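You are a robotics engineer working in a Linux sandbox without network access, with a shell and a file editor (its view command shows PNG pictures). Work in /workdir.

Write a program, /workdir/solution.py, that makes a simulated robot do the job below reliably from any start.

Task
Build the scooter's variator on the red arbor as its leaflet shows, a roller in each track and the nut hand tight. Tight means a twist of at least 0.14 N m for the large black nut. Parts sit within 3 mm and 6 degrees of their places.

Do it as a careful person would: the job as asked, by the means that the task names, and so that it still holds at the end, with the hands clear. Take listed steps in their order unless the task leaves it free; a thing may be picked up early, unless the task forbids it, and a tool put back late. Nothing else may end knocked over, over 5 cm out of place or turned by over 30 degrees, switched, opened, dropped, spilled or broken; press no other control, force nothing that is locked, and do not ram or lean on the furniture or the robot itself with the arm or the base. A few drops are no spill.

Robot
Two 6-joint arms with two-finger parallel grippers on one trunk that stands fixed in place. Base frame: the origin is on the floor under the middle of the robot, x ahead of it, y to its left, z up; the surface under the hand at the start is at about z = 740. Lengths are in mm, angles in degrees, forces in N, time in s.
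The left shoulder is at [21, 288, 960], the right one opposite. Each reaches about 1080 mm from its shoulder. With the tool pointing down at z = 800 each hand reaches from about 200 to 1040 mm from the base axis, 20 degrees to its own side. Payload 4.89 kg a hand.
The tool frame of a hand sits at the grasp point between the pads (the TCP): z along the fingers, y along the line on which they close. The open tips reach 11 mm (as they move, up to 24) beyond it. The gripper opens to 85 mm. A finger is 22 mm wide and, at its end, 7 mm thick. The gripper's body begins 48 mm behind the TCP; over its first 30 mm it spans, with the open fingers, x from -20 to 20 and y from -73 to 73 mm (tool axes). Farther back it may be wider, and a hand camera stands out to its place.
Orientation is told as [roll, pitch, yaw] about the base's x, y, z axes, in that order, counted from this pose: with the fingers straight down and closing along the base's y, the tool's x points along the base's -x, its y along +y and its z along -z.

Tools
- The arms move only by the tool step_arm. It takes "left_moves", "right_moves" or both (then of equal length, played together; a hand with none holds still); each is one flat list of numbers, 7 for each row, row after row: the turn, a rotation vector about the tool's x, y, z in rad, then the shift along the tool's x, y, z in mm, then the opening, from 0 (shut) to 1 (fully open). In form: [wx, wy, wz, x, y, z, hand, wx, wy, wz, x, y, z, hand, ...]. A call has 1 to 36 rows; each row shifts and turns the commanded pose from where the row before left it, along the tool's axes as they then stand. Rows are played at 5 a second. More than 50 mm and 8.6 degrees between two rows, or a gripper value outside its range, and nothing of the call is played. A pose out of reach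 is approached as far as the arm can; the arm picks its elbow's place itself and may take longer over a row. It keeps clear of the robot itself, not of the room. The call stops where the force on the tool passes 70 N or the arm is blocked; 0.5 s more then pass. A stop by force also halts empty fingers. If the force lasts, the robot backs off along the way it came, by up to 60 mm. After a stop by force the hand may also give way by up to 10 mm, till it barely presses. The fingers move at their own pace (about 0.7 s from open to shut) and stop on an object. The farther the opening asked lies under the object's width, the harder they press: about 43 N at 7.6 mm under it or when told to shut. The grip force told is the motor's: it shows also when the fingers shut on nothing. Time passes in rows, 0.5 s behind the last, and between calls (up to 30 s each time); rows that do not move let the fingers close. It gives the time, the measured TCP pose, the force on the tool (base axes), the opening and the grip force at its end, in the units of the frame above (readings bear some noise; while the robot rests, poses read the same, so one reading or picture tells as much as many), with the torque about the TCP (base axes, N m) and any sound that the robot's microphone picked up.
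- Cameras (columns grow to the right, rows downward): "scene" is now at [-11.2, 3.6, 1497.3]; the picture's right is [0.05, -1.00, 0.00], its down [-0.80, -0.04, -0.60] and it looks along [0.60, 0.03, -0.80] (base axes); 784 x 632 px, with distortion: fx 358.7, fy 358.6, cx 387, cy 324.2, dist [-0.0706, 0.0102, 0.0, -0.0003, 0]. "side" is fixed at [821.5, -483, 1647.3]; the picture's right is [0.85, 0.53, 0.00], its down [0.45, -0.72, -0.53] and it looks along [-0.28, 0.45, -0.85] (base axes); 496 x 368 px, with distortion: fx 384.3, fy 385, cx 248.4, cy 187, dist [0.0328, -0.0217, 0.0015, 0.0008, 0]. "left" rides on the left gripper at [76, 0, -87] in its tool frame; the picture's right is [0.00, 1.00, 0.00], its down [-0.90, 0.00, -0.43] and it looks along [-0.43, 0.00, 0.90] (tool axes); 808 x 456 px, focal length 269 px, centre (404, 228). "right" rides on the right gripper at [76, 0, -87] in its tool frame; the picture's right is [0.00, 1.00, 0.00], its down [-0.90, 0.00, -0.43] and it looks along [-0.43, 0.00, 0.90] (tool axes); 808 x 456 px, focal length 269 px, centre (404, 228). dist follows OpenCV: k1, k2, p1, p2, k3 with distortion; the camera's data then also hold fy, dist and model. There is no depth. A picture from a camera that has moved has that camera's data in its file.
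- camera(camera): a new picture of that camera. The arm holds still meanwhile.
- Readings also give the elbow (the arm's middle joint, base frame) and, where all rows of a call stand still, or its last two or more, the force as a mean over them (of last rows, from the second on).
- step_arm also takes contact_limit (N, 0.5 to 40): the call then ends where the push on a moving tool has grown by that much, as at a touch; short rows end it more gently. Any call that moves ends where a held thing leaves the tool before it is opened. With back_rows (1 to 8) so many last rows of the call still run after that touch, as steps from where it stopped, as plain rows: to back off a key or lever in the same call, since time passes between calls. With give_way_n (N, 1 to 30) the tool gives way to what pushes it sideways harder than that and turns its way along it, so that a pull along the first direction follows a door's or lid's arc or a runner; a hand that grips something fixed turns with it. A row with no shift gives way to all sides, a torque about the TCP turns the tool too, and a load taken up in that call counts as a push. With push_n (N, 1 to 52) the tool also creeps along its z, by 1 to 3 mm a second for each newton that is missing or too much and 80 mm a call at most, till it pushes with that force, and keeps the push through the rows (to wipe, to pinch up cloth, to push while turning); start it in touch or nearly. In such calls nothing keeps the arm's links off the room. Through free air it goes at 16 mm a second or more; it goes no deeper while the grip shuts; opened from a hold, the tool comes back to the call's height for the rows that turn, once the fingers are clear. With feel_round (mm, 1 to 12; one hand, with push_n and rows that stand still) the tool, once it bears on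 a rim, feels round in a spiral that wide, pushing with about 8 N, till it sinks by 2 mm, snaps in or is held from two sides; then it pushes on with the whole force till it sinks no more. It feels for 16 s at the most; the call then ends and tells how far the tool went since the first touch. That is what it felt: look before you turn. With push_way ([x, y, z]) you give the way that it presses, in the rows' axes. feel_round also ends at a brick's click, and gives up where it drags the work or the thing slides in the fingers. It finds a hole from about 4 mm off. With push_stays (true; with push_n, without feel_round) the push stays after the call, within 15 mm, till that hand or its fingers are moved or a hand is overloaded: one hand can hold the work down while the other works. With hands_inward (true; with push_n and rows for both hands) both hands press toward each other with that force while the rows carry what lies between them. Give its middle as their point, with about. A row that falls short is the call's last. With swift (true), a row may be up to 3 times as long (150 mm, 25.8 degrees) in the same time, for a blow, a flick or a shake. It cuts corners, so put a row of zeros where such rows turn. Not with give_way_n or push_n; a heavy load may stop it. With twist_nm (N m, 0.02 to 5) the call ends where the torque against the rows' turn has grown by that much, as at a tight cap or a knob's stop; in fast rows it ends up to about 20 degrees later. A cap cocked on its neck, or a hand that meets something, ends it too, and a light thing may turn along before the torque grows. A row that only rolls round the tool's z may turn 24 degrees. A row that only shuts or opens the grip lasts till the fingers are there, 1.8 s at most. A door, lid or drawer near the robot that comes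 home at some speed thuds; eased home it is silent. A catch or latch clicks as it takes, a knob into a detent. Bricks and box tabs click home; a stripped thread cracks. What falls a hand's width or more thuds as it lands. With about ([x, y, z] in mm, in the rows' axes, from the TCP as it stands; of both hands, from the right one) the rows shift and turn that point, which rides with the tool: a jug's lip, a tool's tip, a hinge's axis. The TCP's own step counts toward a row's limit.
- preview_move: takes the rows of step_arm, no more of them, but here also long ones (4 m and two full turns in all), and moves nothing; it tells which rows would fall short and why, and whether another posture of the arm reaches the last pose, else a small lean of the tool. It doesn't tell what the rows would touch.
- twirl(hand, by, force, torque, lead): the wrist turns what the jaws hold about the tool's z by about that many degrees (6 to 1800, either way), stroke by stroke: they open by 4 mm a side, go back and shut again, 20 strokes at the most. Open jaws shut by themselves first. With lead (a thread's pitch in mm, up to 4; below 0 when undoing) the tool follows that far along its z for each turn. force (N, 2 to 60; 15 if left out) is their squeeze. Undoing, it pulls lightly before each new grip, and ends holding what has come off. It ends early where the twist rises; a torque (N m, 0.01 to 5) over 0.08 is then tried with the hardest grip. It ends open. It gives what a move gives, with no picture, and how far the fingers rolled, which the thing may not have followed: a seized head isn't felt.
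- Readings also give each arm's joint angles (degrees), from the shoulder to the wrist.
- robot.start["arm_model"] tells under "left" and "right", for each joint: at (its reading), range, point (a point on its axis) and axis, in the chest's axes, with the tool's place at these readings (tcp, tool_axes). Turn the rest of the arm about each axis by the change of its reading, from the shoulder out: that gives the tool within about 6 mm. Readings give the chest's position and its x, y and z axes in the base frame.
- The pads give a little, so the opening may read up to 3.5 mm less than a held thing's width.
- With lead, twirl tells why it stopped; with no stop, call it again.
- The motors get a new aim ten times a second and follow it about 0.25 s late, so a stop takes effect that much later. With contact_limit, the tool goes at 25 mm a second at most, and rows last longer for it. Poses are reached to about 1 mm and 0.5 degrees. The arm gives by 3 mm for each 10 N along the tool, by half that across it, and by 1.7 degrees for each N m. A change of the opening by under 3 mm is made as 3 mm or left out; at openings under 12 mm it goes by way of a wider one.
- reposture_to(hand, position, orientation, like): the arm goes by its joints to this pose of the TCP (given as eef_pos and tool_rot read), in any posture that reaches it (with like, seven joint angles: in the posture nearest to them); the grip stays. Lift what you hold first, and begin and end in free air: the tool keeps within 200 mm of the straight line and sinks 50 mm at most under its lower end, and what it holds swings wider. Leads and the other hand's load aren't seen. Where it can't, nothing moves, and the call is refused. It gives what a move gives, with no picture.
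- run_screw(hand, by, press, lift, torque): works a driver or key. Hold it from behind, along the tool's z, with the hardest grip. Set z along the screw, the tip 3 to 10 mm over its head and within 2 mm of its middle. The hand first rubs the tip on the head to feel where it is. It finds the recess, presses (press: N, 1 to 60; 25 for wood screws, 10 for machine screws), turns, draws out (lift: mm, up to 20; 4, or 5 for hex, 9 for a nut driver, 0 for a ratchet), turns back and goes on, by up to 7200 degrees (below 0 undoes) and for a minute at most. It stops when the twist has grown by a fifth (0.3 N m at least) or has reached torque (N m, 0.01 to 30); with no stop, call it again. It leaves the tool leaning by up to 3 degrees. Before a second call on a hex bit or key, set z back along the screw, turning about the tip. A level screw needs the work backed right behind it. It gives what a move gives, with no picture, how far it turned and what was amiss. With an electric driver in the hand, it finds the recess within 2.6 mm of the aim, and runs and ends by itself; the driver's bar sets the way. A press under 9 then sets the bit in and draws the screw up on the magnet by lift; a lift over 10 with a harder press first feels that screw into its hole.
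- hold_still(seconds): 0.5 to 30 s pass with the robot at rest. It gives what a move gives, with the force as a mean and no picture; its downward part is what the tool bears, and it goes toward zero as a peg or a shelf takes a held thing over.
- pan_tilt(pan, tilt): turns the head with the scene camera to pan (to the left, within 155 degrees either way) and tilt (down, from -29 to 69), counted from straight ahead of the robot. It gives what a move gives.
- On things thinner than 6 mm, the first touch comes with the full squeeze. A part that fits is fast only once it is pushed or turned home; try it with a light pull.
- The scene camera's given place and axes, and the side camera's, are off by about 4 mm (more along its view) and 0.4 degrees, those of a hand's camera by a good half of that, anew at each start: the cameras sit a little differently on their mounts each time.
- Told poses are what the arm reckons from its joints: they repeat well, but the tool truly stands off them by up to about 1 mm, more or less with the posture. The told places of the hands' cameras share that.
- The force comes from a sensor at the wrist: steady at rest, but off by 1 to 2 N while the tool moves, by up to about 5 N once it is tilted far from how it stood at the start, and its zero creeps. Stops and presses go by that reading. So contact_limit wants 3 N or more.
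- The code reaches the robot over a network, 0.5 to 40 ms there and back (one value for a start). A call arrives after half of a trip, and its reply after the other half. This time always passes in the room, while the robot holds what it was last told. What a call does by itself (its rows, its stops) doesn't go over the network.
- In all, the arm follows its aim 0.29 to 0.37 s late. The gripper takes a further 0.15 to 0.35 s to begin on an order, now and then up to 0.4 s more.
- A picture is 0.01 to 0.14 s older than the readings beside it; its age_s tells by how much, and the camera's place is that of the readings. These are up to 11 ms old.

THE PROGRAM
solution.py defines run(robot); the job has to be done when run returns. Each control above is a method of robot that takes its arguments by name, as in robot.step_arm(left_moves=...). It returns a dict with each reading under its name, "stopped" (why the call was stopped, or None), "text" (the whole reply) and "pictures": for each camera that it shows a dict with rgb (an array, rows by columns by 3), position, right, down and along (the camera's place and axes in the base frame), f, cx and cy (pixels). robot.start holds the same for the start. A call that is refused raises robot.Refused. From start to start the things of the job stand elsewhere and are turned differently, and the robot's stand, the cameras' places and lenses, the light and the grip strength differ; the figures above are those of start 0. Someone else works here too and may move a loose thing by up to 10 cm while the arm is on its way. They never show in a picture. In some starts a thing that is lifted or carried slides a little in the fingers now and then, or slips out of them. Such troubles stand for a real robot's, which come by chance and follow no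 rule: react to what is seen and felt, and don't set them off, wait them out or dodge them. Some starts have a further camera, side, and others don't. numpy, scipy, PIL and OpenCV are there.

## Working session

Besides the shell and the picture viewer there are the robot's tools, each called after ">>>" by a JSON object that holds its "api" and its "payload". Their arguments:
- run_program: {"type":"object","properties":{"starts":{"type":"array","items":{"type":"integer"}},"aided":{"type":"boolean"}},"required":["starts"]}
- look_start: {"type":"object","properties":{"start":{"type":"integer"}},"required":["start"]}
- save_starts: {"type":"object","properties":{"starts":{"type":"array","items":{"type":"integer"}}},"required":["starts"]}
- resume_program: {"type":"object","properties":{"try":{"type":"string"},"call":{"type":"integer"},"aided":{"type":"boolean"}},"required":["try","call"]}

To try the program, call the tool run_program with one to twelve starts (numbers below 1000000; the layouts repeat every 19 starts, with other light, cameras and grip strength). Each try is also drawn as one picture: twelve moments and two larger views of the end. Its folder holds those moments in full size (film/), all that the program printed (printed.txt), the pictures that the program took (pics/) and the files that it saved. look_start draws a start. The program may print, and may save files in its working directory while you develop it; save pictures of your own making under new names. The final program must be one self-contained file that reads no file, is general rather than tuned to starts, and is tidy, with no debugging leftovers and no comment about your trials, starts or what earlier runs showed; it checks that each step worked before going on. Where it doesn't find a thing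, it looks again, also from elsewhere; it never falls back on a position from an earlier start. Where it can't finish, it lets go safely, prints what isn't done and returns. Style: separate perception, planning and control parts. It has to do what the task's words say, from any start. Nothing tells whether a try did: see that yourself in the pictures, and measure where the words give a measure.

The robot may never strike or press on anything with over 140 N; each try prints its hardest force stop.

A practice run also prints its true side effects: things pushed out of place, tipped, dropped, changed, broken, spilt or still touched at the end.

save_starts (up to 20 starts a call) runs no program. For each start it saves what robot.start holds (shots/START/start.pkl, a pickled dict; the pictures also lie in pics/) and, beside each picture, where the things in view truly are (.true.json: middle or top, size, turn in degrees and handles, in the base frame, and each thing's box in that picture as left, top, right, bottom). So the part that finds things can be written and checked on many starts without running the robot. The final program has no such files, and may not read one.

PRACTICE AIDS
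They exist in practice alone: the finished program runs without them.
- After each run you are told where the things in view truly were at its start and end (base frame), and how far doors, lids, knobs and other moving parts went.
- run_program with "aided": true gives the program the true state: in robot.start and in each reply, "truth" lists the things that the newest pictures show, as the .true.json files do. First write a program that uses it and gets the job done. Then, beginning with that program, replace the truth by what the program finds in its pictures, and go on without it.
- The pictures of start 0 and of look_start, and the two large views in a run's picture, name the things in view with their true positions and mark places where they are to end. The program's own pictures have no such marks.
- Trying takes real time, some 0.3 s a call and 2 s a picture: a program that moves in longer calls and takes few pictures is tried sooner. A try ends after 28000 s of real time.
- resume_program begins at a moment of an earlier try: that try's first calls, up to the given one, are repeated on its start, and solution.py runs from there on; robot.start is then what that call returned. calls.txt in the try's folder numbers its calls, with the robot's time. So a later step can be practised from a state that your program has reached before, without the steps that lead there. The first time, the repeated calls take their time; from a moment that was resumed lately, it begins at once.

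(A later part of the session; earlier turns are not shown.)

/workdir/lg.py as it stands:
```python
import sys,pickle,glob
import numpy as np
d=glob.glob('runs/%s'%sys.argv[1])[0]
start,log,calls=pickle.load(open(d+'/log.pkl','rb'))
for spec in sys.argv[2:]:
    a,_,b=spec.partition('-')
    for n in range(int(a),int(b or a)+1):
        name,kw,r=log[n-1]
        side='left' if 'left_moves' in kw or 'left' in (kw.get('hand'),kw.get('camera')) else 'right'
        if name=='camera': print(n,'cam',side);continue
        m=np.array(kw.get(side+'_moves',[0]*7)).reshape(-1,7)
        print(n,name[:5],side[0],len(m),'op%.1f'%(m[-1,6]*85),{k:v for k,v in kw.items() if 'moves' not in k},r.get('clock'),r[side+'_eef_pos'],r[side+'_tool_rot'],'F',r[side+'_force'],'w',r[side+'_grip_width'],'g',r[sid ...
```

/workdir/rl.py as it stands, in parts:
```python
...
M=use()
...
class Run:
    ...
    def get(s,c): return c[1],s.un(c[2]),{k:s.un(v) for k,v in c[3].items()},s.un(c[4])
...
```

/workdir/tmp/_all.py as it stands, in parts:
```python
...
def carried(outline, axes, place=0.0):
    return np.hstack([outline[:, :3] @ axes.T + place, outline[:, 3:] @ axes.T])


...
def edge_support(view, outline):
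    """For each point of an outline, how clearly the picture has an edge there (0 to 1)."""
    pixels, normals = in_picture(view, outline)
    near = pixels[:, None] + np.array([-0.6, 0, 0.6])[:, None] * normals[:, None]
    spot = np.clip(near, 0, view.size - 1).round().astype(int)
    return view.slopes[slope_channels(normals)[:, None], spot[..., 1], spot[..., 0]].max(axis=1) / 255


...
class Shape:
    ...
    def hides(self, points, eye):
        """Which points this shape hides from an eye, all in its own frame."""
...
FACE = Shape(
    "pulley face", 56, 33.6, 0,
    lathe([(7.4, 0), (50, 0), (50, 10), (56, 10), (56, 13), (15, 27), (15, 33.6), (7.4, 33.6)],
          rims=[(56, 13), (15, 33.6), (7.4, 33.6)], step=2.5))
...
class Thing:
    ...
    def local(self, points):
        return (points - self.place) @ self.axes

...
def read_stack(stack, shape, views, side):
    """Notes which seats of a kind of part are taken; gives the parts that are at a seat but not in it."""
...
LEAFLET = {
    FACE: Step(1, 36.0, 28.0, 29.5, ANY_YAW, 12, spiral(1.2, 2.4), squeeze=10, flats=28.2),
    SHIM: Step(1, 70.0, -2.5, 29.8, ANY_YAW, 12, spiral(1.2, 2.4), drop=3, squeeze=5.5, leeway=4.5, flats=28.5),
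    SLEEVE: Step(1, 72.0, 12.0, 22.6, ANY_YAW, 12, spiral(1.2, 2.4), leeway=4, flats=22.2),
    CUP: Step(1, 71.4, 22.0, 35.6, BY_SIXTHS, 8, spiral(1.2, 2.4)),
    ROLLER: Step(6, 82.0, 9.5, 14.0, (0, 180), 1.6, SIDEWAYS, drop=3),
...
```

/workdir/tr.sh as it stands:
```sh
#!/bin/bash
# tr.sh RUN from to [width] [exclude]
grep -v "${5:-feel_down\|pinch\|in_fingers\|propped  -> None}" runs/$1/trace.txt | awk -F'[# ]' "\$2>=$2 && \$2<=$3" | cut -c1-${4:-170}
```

```bash
cd /workdir; ./tr.sh 025_start22 780 812 900 "zzz" | sed 's/<roller[^>]*>//g' | cut -c1-200; python3 lg.py 025_start22 809-818; grep -h -A12 "check_hold.*<plate" runs/02[2-5]*/trace.txt | awk '/check_hold.*<plate/{p=1;print ""; printf "%s %s %s %s|", $10,$11,$(NF-1),$NF} /read_stack/{p=0} p&&/feel_down/{printf " %s %s%s%s %s;",$5,$12,$13,$14,$15}' | cut -c1-200
```

```text
#781   read_stack  -> [] [      <cup [599.6, -45.0, 830.8] y-177.3 l0.1 s0.62 ~oller cup[-0.4, 0.0, -0.2] y-87 t0>]
#781 do_step [plate]
#788   examine [[745.1, -77.7, 746.5]] -> <plate [745.4, -78.3, 745.1] y64.3 l0.3 s0.70 ~amp plate[-0.6, 0.7, -0.9] y-86 t0> 
#788 pick [{r [745.5, -78.4, 767.6, 14.3, 0.2] w26/40 c0.0 f0}]
#795   feel_down [767.6] -> 0.0 [744.3, -78.5, 767.6, 14.6, 0.0, 0.6] F[-0.6, -0.2, 0.6] w40.5
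#796   pinch [26.3] -> True 
#799   pinch [26.3] -> True 
#801   in_fingers  -> <plate [745.2, -77.8, 745.3] y64.6 l0.3 s0.71 ~amp plate[-0.8, 0.2, -0.7] y-86 t0> w26.4 in tool [-0.7, -0.2, 22.3]
#805   check_hold  -> [0.4 0.1] <plate [599.5, -46.2, 895.9] y63.0 l0.4 s0.65 ~amp plate[-0.5, -0.2, -0.1] y-87 t0>
#809   feel_down [869.0] -> 6.2 [598.8, -45.8, 875.2, 35.4, -0.3, 0.4] F[0.9, 0.4, -1.8] w26.4
#812   feel_down [869.0] -> 9.3 [598.4, -46.1, 878.3, 35.4, -0.4, 0.4] F[3.0, -0.6, -1.6] w26.4
809 step_ r 25 op18.3 {'contact_limit': 4.5} 1271.1 [598.8, -45.8, 875.2] [0.4, -0.3, 35.4] F [0.9, 0.4, -1.8] w 26.4 g 37.7 stopped in row 24 (right hand): the force on the tool changed by as much as was asked; the 
810 step_ r 1 op18.3 {} 1272.0 [598.8, -45.9, 878.8] [0.4, -0.3, 35.4] F [-0.1, 0.2, -1.1] w 26.4 g 38.0  
811 step_ r 1 op18.3 {} 1272.9 [598.4, -46.1, 879.1] [0.4, -0.3, 35.4] F [2.5, -0.1, -1.5] w 26.4 g 38.1  
812 step_ r 6 op18.3 {'contact_limit': 4.5} 1274.1 [598.4, -46.1, 878.3] [0.4, -0.4, 35.4] F [3.0, -0.6, -1.6] w 26.4 g 37.7 stopped in row 3 (right hand): the force on the tool changed by as much as was asked; the  
813 step_ r 1 op18.3 {} 1275.0 [598.2, -45.8, 881.7] [0.2, -0.3, 35.4] F [3.9, -2.9, -2.7] w 26.4 g 38.3  
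814 step_ r 1 op18.3 {} 1275.9 [598.9, -45.6, 882.0] [0.4, -0.1, 35.4] F [-1.4, -2.8, -1.8] w 26.4 g 38.4  
815 step_ r 1 op18.3 {} 1276.8 [599.4, -46.0, 882.1] [0.5, 0.0, 35.5] F [-3.7, -1.3, -1.4] w 26.4 g 38.0  
816 step_ r 1 op18.3 {} 1277.7 [600.9, -45.2, 882.6] [0.6, -0.1, 35.5] F [-4.5, -0.1, -0.8] w 24.9 g 33.6  
817 step_ r 7 op18.3 {'contact_limit': 4.5} 1279.1 [600.8, -45.1, 879.5] [0.6, -0.2, 35.5] F [-3.3, -0.8, -1.1] w 24.9 g 33.2 stopped in row 5 (right hand): the force on the tool changed by as much as was asked; the  
818 step_ r 1 op18.3 {} 1280.0 [600.9, -45.3, 882.0] [0.5, -0.1, 35.5] F [-3.0, -0.2, -1.9] w 24.9 g 33.5  

y61.4 l0.2 y151 t0>| 0.3 F[-0.2,0.7,-0.9] w26.3;
y60.2 l0.1 y30 t0>| 0.6 F[-0.4,-1.1,-1.8] w26.5;
y53.7 l0.2 y23 t0>| 1.5 F[0.4,0.4,1.5] w24.9;
y61.5 l0.1 y-89 t0>| -0.0 F[-1.0,0.1,0.3] w26.2;
y59.8 l0.3 y-91 t0>| 0.5 F[0.7,-0.5,-1.5] w26.9;
y70.0 l0.0 y-90 t0>| 10.1 F[0.1,0.0,1.3] w24.8; 12.2 F[3.4,0.1,-1.4] w24.8; 15.9 F[-2.7,-0.6,-2.1] w24.8; 12.4 F[0.4,1.2,-0.6] w24.8; 14.7 F[0.7,-2.7,-1.8] w24.8; 17.0 F[0.4,0.1,-1.1] w24.8; 10.1 F[0.
y60.5 l0.2 y30 t0>| 0.5 F[1.1,-2.0,-0.7] w26.5;
y-64.4 l0.5 y-94 t0>| 0.5 F[0.0,-0.2,-1.2] w24.8;
y62.3 l0.6 y152 t0>| 0.2 F[0.4,0.0,-1.6] w24.8;
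y67.5 l0.3 y37 t1>| -0.2 F[0.0,1.9,0.9] w24.8;
y58.2 l0.2 y28 t0>| -0.1 F[-0.8,0.5,-0.7] w24.8;
y66.3 l0.3 y-84 t1>| -0.0 F[-1.0,0.5,-2.3] w26.4;
y63.3 l0.1 y34 t0>| 0.3 F[0.7,0.9,0.9] w24.7;
y66.6 l0.3 y-84 t1>| 0.3 F[0.2,-0.3,-2.0] w26.7;
y-57.4 l0.5 y-87 t0>| 0.8 F[-0.2,0.2,-1.3] w26.4;
y56.4 l0.1 y147 t0>| 0.3 F[-0.2,0.0,-1.2] w24.8;
y63.0 l0.4 y-87 t0>| 6.2 F[0.9,0.4,-1.8] w26.4; 9.3 F[3.0,-0.6,-1.6] w26.4; 10.5 F[-3.3,-0.8,-1.1] w24.9; 14.3 F[0.1,0.8,-2.3] w24.9; 17.2 F[0.6,0.7,-1.9] w24.9; 21.5 F[2.0,3.7,-1.1] w24.9; 10.5 F[0.3
y62.8 l0.2 y-87 t0>| 0.5 F[-0.6,1.2,1.4] w24.9;
y54.1 l0.1 y144 t0>| -0.6 F[-0.3,-0.5,0.8] w25.0;
```

```bash
cd /workdir; grep -H "<plate" runs/02[2-5]*/trace.txt | grep "in_fingers" | sed 's/runs.//;s/.trace.txt//' | awk '{print $1,$8,$9,$10,$15,$17}'; f=$(grep -l "check_hold.*<plate.*y70.0" runs/02*/trace.txt); echo $f; grep -B8 -A30 "check_hold.*<plate.*y70.0" $f | cut -c1-130 | head -24
```

```text
022_start0:#583 y73.3 l0.4 s0.72 y163 w26.3
022_start1:#565 y115.3 l0.3 s0.72 y85 w26.5
022_start2:#525 y36.0 l0.3 s0.51 y6 w24.9
022_start3:#504 y64.5 l0.3 s0.71 y-86 w26.2
022_start4:#668 y48.1 l0.2 s0.71 y-102 w26.9
023_start11:#597 y61.6 l0.0 s0.74 y-89 w26.4
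023_start6:#576 y95.5 l0.4 s0.70 y65 w26.5
023_start8:#600 y20.9 l0.1 s0.65 y-9 w24.8
023_start9:#520 y102.3 l0.3 s0.70 y-168 w24.8
024_start10:#599 y48.0 l0.3 s0.78 y18 w24.8
024_start12:#528 y52.4 l0.2 s0.67 y22 w24.8
024_start14:#719 y50.1 l0.3 s0.70 y-100 w26.4
024_start16:#569 y42.3 l0.2 s0.64 y12 w24.7
024_start17:#533 y56.9 l0.4 s0.66 y-93 w26.7
024_start18:#628 y28.2 l0.3 s0.70 y-2 w26.4
024_start7:#562 y57.2 l0.2 s0.72 y148 w24.8
025_start18:#909 y28.3 l0.1 s0.70 y-2 w26.4
025_start22:#801 y64.6 l0.3 s0.71 y-86 w26.4
025_start22:#934 y69.8 l0.2 s0.74 y-80 w24.9
025_start5:#787 y80.3 l0.1 s0.68 y170 w25.0
runs/023_start11/trace.txt
#578   read_stack  -> [] [<roller [642.9, -35.0, 830.8] y-136.5 l2.0 s0.53 ~er weight[-0.1, 1.0, -0.2] y-140 t90> <roller [669.6, 
#578 do_step [plate]
#585   examine [[736.0, 205.0, 744.8]] -> <plate [736.7, 206.1, 745.2] y61.8 l0.2 s0.71 ~amp plate[-0.3, 0.1, -0.8] y-88 t0> 
#585 pick [{l [736.6, 206.0, 767.7, -8.2, -0.1] w26/40 c0.0 f0}]
#591   feel_down [767.7] -> 0.3 [736.7, 206.3, 768.0, -8.3, 0.1, 0.0] F[0.4, 0.0, 1.5] w40.3
#592   pinch [26.3] -> True 
#595   pinch [26.3] -> True 
#597   in_fingers  -> <plate [736.7, 206.0, 745.1] y61.6 l0.0 s0.74 ~amp plate[-0.3, -0.0, -0.9] y-89 t0> w26.4 in tool [-0.0, -0.
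#601   check_hold  -> [0.3 0.0] <plate [664.6, -18.2, 896.0] y70.0 l0.0 s0.54 ~amp plate[-0.4, -0.2, -1.0] y-90 t0>
#603   feel_down [869.7] -> 10.1 [665.0, -17.9, 879.8, 22.5, 0.1, -0.1] F[0.1, 0.0, 1.3] w24.8
#608   feel_down [869.7] -> 12.2 [664.0, -18.4, 881.9, 22.5, -0.3, -0.5] F[3.4, 0.1, -1.4] w24.8
#613   feel_down [869.7] -> 15.9 [665.6, -18.3, 885.6, 22.5, 0.4, 0.1] F[-2.7, -0.6, -2.1] w24.8
#618   feel_down [869.7] -> 12.4 [665.0, -19.2, 882.1, 22.5, 0.2, 0.1] F[0.4, 1.2, -0.6] w24.8
#623   feel_down [869.7] -> 14.7 [664.7, -17.7, 884.4, 22.4, 0.2, -0.7] F[0.7, -2.7, -1.8] w24.8
#628   feel_down [869.7] -> 17.0 [664.2, -18.9, 886.7, 22.4, -0.1, -0.3] F[0.4, 0.1, -1.1] w24.8
#631   feel_down [869.7] -> 10.1 [665.1, -18.2, 879.8, 22.4, 0.1, 0.2] F[0.3, 0.2, 1.7] w24.8
#635   feel_down [869.7] -> 10.2 [665.7, -18.8, 879.9, 22.4, 0.1, 0.3] F[-1.0, 0.5, 2.0] w24.8
#640   feel_down [869.7] -> 12.7 [664.4, -18.1, 882.4, 22.4, -0.4, -0.4] F[3.9, -2.9, -2.5] w24.8
#645   feel_down [869.7] -> 0.3 [665.2, -18.3, 870.0, 27.2, -0.1, 0.0] F[0.1, -0.1, -0.4] w24.8
#653   read_stack  -> [] [<plate [665.4, -18.4, 846.1] y-175.4 l0.2 s0.69 ~amp plate[0.4, -0.4, -0.9] y-85 t0>]
#653 do_step [piece]
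#660   examine [[748.6, 94.4, 747.9]] -> <piece [748.9, 94.3, 747.5] y83.0 l0.0 s0.59 ~ide piece[-0.1, -0.7, -1.5] y83 t0> 
#660 pick [{l [748.8, 94.3, 772.4, -97.0, -0.0] w19/33 c0.4 f0}]
#666   feel_down [772.3] -> 0.5 [749.1, 94.1, 772.8, -96.9, 0.1, 0.1] F[-0.2, 0.2, 1.5] w32.8
```

```bash
cd /workdir
cat > t26.py <<'E'
from rl import *
def shown_through(thing, others, views):
    values=[np.zeros(0)]
    for view, other in product(views, others):
        outline = carried(other.outline(view, [o for o in others if o is not other]), other.axes, other.place)
        hidden = thing.shape.hides(thing.local(outline[:, :3]), thing.local(view.place))
        values.append(edge_support(view, outline[hidden]))
    v=np.concatenate(values);return (v.mean() if len(v) else 0),len(v),(v-0.33).sum()
order=list(LEAFLET);res={}
got=[]
_s=M.sought
def s2(*a,**k): r=_s(*a,**k);got.append(r);return r
M.sought=s2
for r in sys.argv[1:]:
    R=Run(r);last={}
    for c in R.calls:
        if c[1]=='read_stack': last[c[2][1][1]]=c
    for name,c in last.items():
        _,(st,shape,vs,side),_,_=R.get(c)
        for present,sh in((1,shape),(0,order[(order.index(shape)+1)%10])):
            if sh is FACE and not present: continue
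            got.clear();read_stack(st,sh,vs,side)
            others=[t for t in st.things if t.shape is not sh]
            for t in got:
                if t.shape is sh: res.setdefault((sh.name,present),[]).append((t.support,t.evidence,*shown_through(t,others,vs)))
for k,v in sorted(res.items()):
    v=np.array(v);print(k,'sup %.2f..%.2f'%(v[:,0].min(),v[:,0].max()),'ev %.0f..%.0f'%(v[:,1].min(),v[:,1].max()),'thru %.2f..%.2f n%d..%d ev %.0f..%.0f'%(v[:,2].min(),v[:,2].max(),v[:,3].min(),v[:,3].max(),v[:,4].min(),v[:,4].max()))
E
time python3 t26.py 024_start7 024_start10 024_start12 024_start14 024_start16 024_start17 024_start18 023_start6 023_start8 023_start9 023_start11
```

```text
('copper shim', 0) sup 0.55..0.70 ev 47..81 thru 0.54..0.73 n26..74 ev 10..28
('copper shim', 1) sup 0.69..0.77 ev 79..97 thru 0.55..0.74 n44..70 ev 13..26
('drive sleeve', 0) sup 0.12..0.17 ev -45..-34 thru 0.47..0.65 n168..185 ev 26..60
('drive sleeve', 1) sup 0.58..0.68 ev 52..74 thru 0.06..0.17 n160..177 ev -48..-26
('gold washer', 0) sup 0.18..0.27 ev -27..-11 thru 0.45..0.72 n8..63 ev 1..25
('gold washer', 1) sup 0.71..0.77 ev 73..82 thru 0.16..0.34 n51..69 ev -9..1
('nut', 0) sup 0.23..0.28 ev -20..-10 thru 0.55..0.71 n66..87 ev 19..31
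('nut', 1) sup 0.59..0.69 ev 55..75 thru 0.15..0.21 n87..103 ev -18..-12
('pulley face', 1) sup 0.73..0.83 ev 145..178 thru 0.03..0.08 n243..262 ev -76..-66
('ramp plate', 0) sup 0.35..0.45 ev 13..85 thru 0.53..0.56 n1411..1537 ev 295..355
('ramp plate', 1) sup 0.66..0.74 ev 249..299 thru 0.12..0.16 n1449..1495 ev -301..-256
('roller', 0) sup 0.25..0.49 ev -10..24 thru 0.45..0.93 n5..18 ev 1..9
('roller', 1) sup 0.46..0.70 ev 14..45 thru 0.00..0.83 n0..12 ev -3..2
('roller cup', 0) sup 0.09..0.11 ev -165..-94 thru 0.55..0.70 n723..778 ev 169..280
('roller cup', 1) sup 0.59..0.64 ev 244..301 thru 0.11..0.16 n438..494 ev -106..-75
('slide piece', 0) sup 0.19..0.41 ev -25..18 thru 0.40..0.60 n115..173 ev 9..36
('slide piece', 1) sup 0.51..0.70 ev 37..69 thru 0.06..0.31 n113..178 ev -47..-2
('starter gear', 0) sup 0.14..0.17 ev -82..-69 thru 0.49..0.66 n183..397 ev 31..111
('starter gear', 1) sup 0.61..0.68 ev 120..153 thru 0.08..0.14 n179..205 ev -48..-35
real	2m58.741s
user	2m56.965s
sys	0m0.534s
```

```bash
cd /workdir; ls; wc -l src/*; cat mk.sh; cat ed.py
```

```text
ba.py
dev.py
dev_tail.py
devlib.py
e1.py
ed.py
exp2.py
exp_arm.py
explore_head.py
lg.py
lj.py
mk.sh
mon.sh
mont.py
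mv.py
pics
pv.py
rl.py
runs
shots
show.py
sl.py
solution.py
src
start0
t1.py
t10.py
t11.py
t12.py
t13.py
t14.py
t15.py
t16.py
t17.py
t18.py
t19.py
t2.py
t20.py
t21.py
t22.py
t23.py
t24.py
t25.py
t26.py
t3.py
t4.py
t5.py
t6.py
t7.py
t8.py
t9.py
tmp
tr.sh
vain.py
x_drop.py
x_ring.py
  104 src/a_head.py
  211 src/b_views.py
  440 src/c_shapes.py
  277 src/d_survey.py
  371 src/e_plan.py
  145 src/f_hand.py
  451 src/g_job.py
 1999 total
#!/bin/bash
# usage: mk.sh "abc" file...  -> solution.py
m=$1; shift
cat $(ls src/[$m]_*.py) "$@" > solution.py
class F:
    def __init__(s,k):
        import glob
        s.n=glob.glob('src/%s_*.py'%k)[0] if len(k)==1 else k
    @property
    def t(s): return open(s.n).read()
    def rep(s,a,b):
        t=s.t;assert t.count(a)==1,(t.count(a),a);open(s.n,'w').write(t.replace(a,b));return s
    def between(s,a,b,new):
        t=s.t;assert t.count(a)==1,(t.count(a),a);i=t.index(a);j=t.index(b,i+1) if b else len(t);open(s.n,'w').write(t[:i]+new+t[j:]);return s
A,B,C,D,E,H,G=(F(k) for k in 'abcdefg');T=F('dev_tail.py')
```

```bash
cd /workdir; cat src/a_head.py src/b_views.py
```

```text
"""Builds the scooter's variator on the red arbor, in the order of its leaflet.

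The file has four parts: geometry, perception, planning and control.
Lengths are in mm, angles in degrees and forces in N.  A pose of a hand is the
vector [x, y, z, yaw, pitch, roll]; its yaw is not wrapped, since the wrist
cannot turn all the way round.
"""
from dataclasses import dataclass, field, replace
from functools import cached_property, lru_cache
from itertools import product

import cv2
import numpy as np
from scipy import ndimage
from scipy.spatial.transform import Rotation

# =============================================================================
# Geometry
# =============================================================================

UP = np.array([0.0, 0.0, 1.0])
TOOL_DOWN = np.diag([-1.0, 1.0, -1.0])
SIDES = ("left", "right")
TABLE = 740.0

CELL, MAP_CORNER, MAP_SIZE = 2.0, np.array([200.0, -760.0]), (480, 760)
MAP = MAP_CORNER + CELL * np.stack(np.indices(MAP_SIZE), axis=-1)


def turn(axes, *angles):
    """Rotation matrix for turns about the named axes (capitals: moving axes)."""
    return Rotation.from_euler(axes, angles if len(angles) > 1 else angles[0], degrees=True).as_matrix()


def unit(v):
    return v / np.maximum(np.linalg.norm(v, axis=-1, keepdims=True), 1e-9)


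def heading(angle):
    a = np.radians(angle)
    return np.stack([np.cos(a), np.sin(a), np.zeros_like(a)], axis=-1)


def bearing(v):
    return np.degrees(np.arctan2(v[..., 1], v[..., 0]))


def slant(v):
    """The angle of a unit vector against the upright."""
    return float(np.degrees(np.arccos(np.clip(v[2], -1, 1))))


def wrap(angle, period=360.0):
    return (angle + period / 2) % period - period / 2


def apart(a, b):
    """Distance of two places, seen from above."""
    return float(np.hypot(a[0] - b[0], a[1] - b[1]))


def cells(points):
    """The map's rows and columns under these points."""
    index = np.clip(np.round((points[..., :2] - MAP_CORNER) / CELL).astype(int), 0, np.array(MAP_SIZE) - 1)
    return index[..., 0], index[..., 1]


def depth_within(region):
    """For each cell of a region of the map, how far it lies from the region's border."""
    return CELL * cv2.distanceTransform(region.astype(np.uint8), cv2.DIST_L2, 5)


def widened(heights, by):
    size = 2 * int(round(by / CELL)) + 1
    return cv2.dilate(heights, cv2.getStructuringElement(cv2.MORPH_ELLIPSE if by < 12 else cv2.MORPH_RECT, (size, size)))


def make_pose(place, yaw=0.0, pitch=0.0, roll=0.0):
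    return np.array([*place, yaw, pitch, roll], float)


def tool_axes(pose):
    return Rotation.from_euler("ZYX", pose[..., 3:], degrees=True).as_matrix() @ TOOL_DOWN


def shifted(pose, by):
    return make_pose(pose[:3] + by, *pose[3:])


def at_height(pose, z):
    return make_pose([pose[0], pose[1], z], *pose[3:])


def rolled(pose, by):
    """A pose turned round the line of its fingers."""
    axes = turn("ZYX", *pose[3:]) @ turn("z", by)
    return make_pose(pose[:3], *(pose[3:] + wrap(Rotation.from_matrix(axes).as_euler("ZYX", degrees=True) - pose[3:])))


def tip_reach(width):
    """How far the finger tips reach beyond the TCP at an opening."""
    return float(np.interp(width, [0, 13, 21, 30, 38.5, 48, 59, 72, 85],
                           [23.6, 24.1, 24.1, 23.5, 22.5, 21.1, 18.9, 15.4, 10.8]))


def box_corners(xs, ys, zs):
    return np.array(list(product(xs, ys, zs)), float)


def gripper_boxes(width):
    """The gripper as boxes in the tool frame: pads, their holders, knuckles, body."""
    inner, tip = width / 2, tip_reach(width)
    outer = 48 + 0.3 * width
    boxes = []
    for s in (-1, 1):
        boxes.append(((-11, 11), (s * inner, s * (inner + 7.5)), (tip - 38, tip)))
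        boxes.append(((-14, 14), (s * (inner + 1), s * (inner + 24)), (tip - 62, tip - 30)))
        boxes.append(((-20, 20), (s * min(inner + 1, 22), s * outer), (-80, tip - 50)))
    boxes.append(((-22, 22), (-38, 38), (-80, -58)))
    return boxes


# =============================================================================
# Perception: pictures
# =============================================================================

class View:
    """A picture of a hand camera, with the pose and opening of that hand."""

    def __init__(self, picture, pose, width, mount=np.zeros(6), wood_hue=0.0):
        self.picture = picture["rgb"]
        self.focal = picture["f"]
        self.centre = np.array([picture["cx"], picture["cy"]]) - 0.5
        self.size = np.array(self.picture.shape[1::-1])
        self.pose, self.width, self.wood_hue = pose, width, wood_hue
        self.told_place = np.array(picture["position"], float)
        self.told_axes = Rotation.from_matrix(
            np.column_stack([picture[k] for k in ("right", "down", "along")])).as_matrix()
        self.remount(mount)
        self.hidden = self.shadow(pose[:3] + box_corners(*box) @ tool_axes(pose).T for box in gripper_boxes(width))

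    @property
    def rgb(self):
        return self.picture.astype(np.float32)

    def remount(self, mount):
        """Corrects the told camera by a shift and a turn in its own axes."""
        self.place = self.told_place + self.told_axes @ mount[:3]
        self.axes = self.told_axes @ Rotation.from_rotvec(mount[3:], degrees=True).as_matrix()

    def pixels(self, points):
        q = (points - self.place) @ self.axes
        return q[..., :2] / np.maximum(q[..., 2:], 5.0) * self.focal + self.centre

    def from_above(self, image, z):
        """An image of this view laid on the map, as if all it shows were at the height z."""
        lens = np.array([[self.focal, 0, self.centre[0]], [0, self.focal, self.centre[1]], [0, 0, 1]])
        level = np.column_stack([[0, CELL, 0], [CELL, 0, 0], np.array([*MAP_CORNER, z]) - self.place])
        return cv2.warpPerspective(image.astype(np.float32), lens @ self.axes.T @ level, MAP_SIZE[::-1],
                                   flags=cv2.INTER_LINEAR | cv2.WARP_INVERSE_MAP)

    def scale(self, point):
        """Pixels per mm at a point."""
        return self.focal / max((point - self.place) @ self.axes[:, 2], 5.0)

    def shadow(self, bodies):
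        """The pixels that convex bodies cover, each given by some of its points."""
        mask = np.zeros(self.picture.shape[:2], np.uint8)
        for points in bodies:
            cv2.fillConvexPoly(mask, cv2.convexHull(self.pixels(points).round().astype(np.int32)), 1)
        return cv2.dilate(mask, np.ones((3, 3), np.uint8)).astype(bool)

    def shows(self, pixels, points=None):
        """Which pixels lie in the picture and beside the gripper, or their points in front of it."""
        inside = np.all((pixels > 3) & (pixels < self.size - 4), axis=-1)
        spot = np.clip(pixels, 0, self.size - 1).round().astype(int)
        clear = ~self.hidden[spot[..., 1], spot[..., 0]]
        if points is not None:
            x, y, z = np.moveaxis((points - self.pose[:3]) @ tool_axes(self.pose), -1, 0)
            clear |= (np.abs(y) < self.width / 2 - 1) & (np.abs(x) < 15) & (np.abs(z) < tip_reach(self.width))
        return inside & clear

    def colours(self, pixels, image=None):
        image = self.rgb if image is None else image
        grid = pixels.astype(np.float32).reshape(len(pixels), -1, 2)
        values = cv2.remap(image, grid, None, cv2.INTER_LINEAR, borderMode=cv2.BORDER_REPLICATE)
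        return values.reshape(*pixels.shape[:-1], *image.shape[2:])

    @cached_property
    def hues(self):
        """How much bluer than the table each pixel is."""
        return np.log((self.rgb[..., 2] + 8) / (self.rgb[..., 0] + 8)) - np.float32(self.wood_hue)

    @property
    @lru_cache(maxsize=6)
    def slopes(self):
        """How clearly each pixel lies on an edge, for twelve directions of its normal."""
        tone = np.log(cv2.GaussianBlur(self.rgb, (0, 0), 0.7) + 25)
        gx, gy = (cv2.Sobel(tone, cv2.CV_32F, *d) / 8 for d in ((1, 0), (0, 1)))
        xx, xy, yy = ((a * b).mean(axis=2) for a, b in ((gx, gx), (gx, gy), (gy, gy)))
        power = xx + yy + 1e-9
        noise = max(6 * float(np.median(power[~self.hidden])), 0.02 ** 2)
        clear = power / (power + noise) * power / cv2.dilate(power, np.ones((3, 3), np.uint8))
        return np.stack([(255 * clear * ((c * c * xx + 2 * c * s * xy + s * s * yy) / power) ** 3).astype(np.uint8)
                         for c, s, _ in heading(np.arange(12) * 15.0).astype(np.float32)])

    @property
    @lru_cache(maxsize=6)
    def broad_slopes(self):
        """The slopes, widened for a coarse search."""
        cross = cv2.getStructuringElement(cv2.MORPH_CROSS, (3, 3))
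        return np.stack([cv2.GaussianBlur(cv2.dilate(s, cross), (3, 3), 0.6) for s in self.slopes])

    def edges_met(self, outline, shifts):
        """For each shift of an outline, the sum of the broad slopes under its points."""
        points = ((outline[:, :3] - self.place) @ self.axes).astype(np.float32).T
        x, y, z = points[:, None] + (shifts @ self.axes).astype(np.float32).T[..., None]
        zoom = np.float32(self.focal) / np.maximum(z, 5)
        columns, rows = (np.clip(v * zoom + np.float32(centre + 0.5), 0, int(size) - 1).astype(np.int32)
                         for v, centre, size in zip((x, y), self.centre, self.size))
        channels = slope_channels(in_picture(self, outline)[1]).astype(np.int32)
        return self.broad_slopes.take((channels * int(self.size[1]) + rows) * int(self.size[0]) + columns).sum(axis=1)


# =============================================================================
# Perception: fitting outlines to the edges in pictures
# =============================================================================

def line(a, b, step=1.5):
    """Points along a straight edge, each with its tangent."""
    a, b = np.array(a, float), np.array(b, float)
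    count = max(1, int(np.linalg.norm(b - a) / step))
    points = a + (np.arange(count)[:, None] + 0.5) / count * (b - a)
    return np.hstack([points, np.tile(unit(b - a), (count, 1))])


def loop(corners, z, step=1.5):
    return np.vstack([line([*a, z], [*b, z], step) for a, b in zip(corners, np.roll(corners, -1, axis=0))])


def circle(radius, z, step=1.5):
    angles = np.linspace(0, 360, max(16, int(6.3 * radius / step)), endpoint=False)
    return np.hstack([radius * heading(angles) + z * UP, heading(angles + 90)])


def carried(outline, axes, place=0.0):
    return np.hstack([outline[:, :3] @ axes.T + place, outline[:, 3:] @ axes.T])


def in_picture(view, outline):
    """The pixels of an outline, and its normals there."""
    pixels = view.pixels(outline[:, :3])
    along = unit(view.pixels(outline[:, :3] + 0.2 * outline[:, 3:]) - pixels)
    return pixels, along[:, ::-1] * [1, -1]


def slope_channels(normals):
    return np.round(np.degrees(np.arctan2(normals[:, 1], normals[:, 0])) / 15).astype(int) % 12


def edge_support(view, outline):
    """For each point of an outline, how clearly the picture has an edge there (0 to 1)."""
    pixels, normals = in_picture(view, outline)
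    near = pixels[:, None] + np.array([-0.6, 0, 0.6])[:, None] * normals[:, None]
    spot = np.clip(near, 0, view.size - 1).round().astype(int)
    return view.slopes[slope_channels(normals)[:, None], spot[..., 1], spot[..., 0]].max(axis=1) / 255


def nearest_edges(view, outline, reach):
    """Looks across an outline for the picture's edges: their pixels, normals and weights."""
    pixels, normals = in_picture(view, outline)
    steps = np.arange(-reach - 1.5, reach + 1.6, 0.5)
    across = pixels[:, None] + steps[:, None] * normals[:, None]
    along = (normals[:, ::-1] * [1, -1])[:, None]
    profile = view.colours(np.stack([across + k * along for k in (-1, 0, 1)], axis=1)).mean(axis=1)
    rise = ndimage.gaussian_filter1d(profile, 1.3, axis=1, order=1, mode="nearest")
    strength = np.linalg.norm(rise, axis=2) / (profile.mean(axis=(1, 2))[:, None] + 25)
    middle = strength[:, 1:-1]
    peaks = (middle >= strength[:, :-2]) & (middle > strength[:, 2:])
    merit = peaks * middle / (middle + 0.03) * np.exp(-0.5 * (steps[1:-1] / (0.7 * reach)) ** 2)
    best = merit.argmax(axis=1) + 1
    rows = np.arange(len(best))
    before, peak, after = (strength[rows, best + k] for k in (-1, 0, 1))
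    fine = np.clip(0.5 * (before - after) / np.minimum(before - 2 * peak + after, -1e-9), -1, 1)
    weights = (merit.max(axis=1) > 0) * peak ** 2 / (peak ** 2 + 0.025 ** 2)
    return pixels + (steps[best] + 0.5 * fine)[:, None] * normals, normals, weights


def fit_outlines(tracks, start, spread, reaches=(4, 2.5, 1.5, 1.5)):
    """Finds the parameters at which outlines lie on the edges of their pictures.

    tracks(p) lists (view, placed) for what is visible at the parameters p, where placed(q)
    gives that outline at parameters q.  spread tells how far each may stray from its start.
    """
    start, spread = np.array(start, float), np.array(spread, float)
    p = start.copy()
    for reach in reaches:
        found = [(view, placed, nearest_edges(view, placed(p), reach))
                 for view, placed in tracks(p) if len(placed(p))]
        if not found:
            break
        weights = np.concatenate([edges[2] for _, _, edges in found])

        def gaps(q):
            return np.concatenate([((view.pixels(placed(q)[:, :3]) - spots) * normals).sum(axis=1)
                                   for view, placed, (spots, normals, _) in found])

        for _ in range(4):
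            gap = gaps(p)
            slope = np.column_stack([(gaps(p + 0.01 * e) - gap) / 0.01 for e in np.eye(len(p))])
            trust = weights / (1 + (gap / (0.25 * reach)) ** 2)
            p = p - np.linalg.solve(slope.T @ (trust[:, None] * slope) + np.diag(spread ** -2),
                                    slope.T @ (trust * gap) + (p - start) / spread ** 2)
    return p
```

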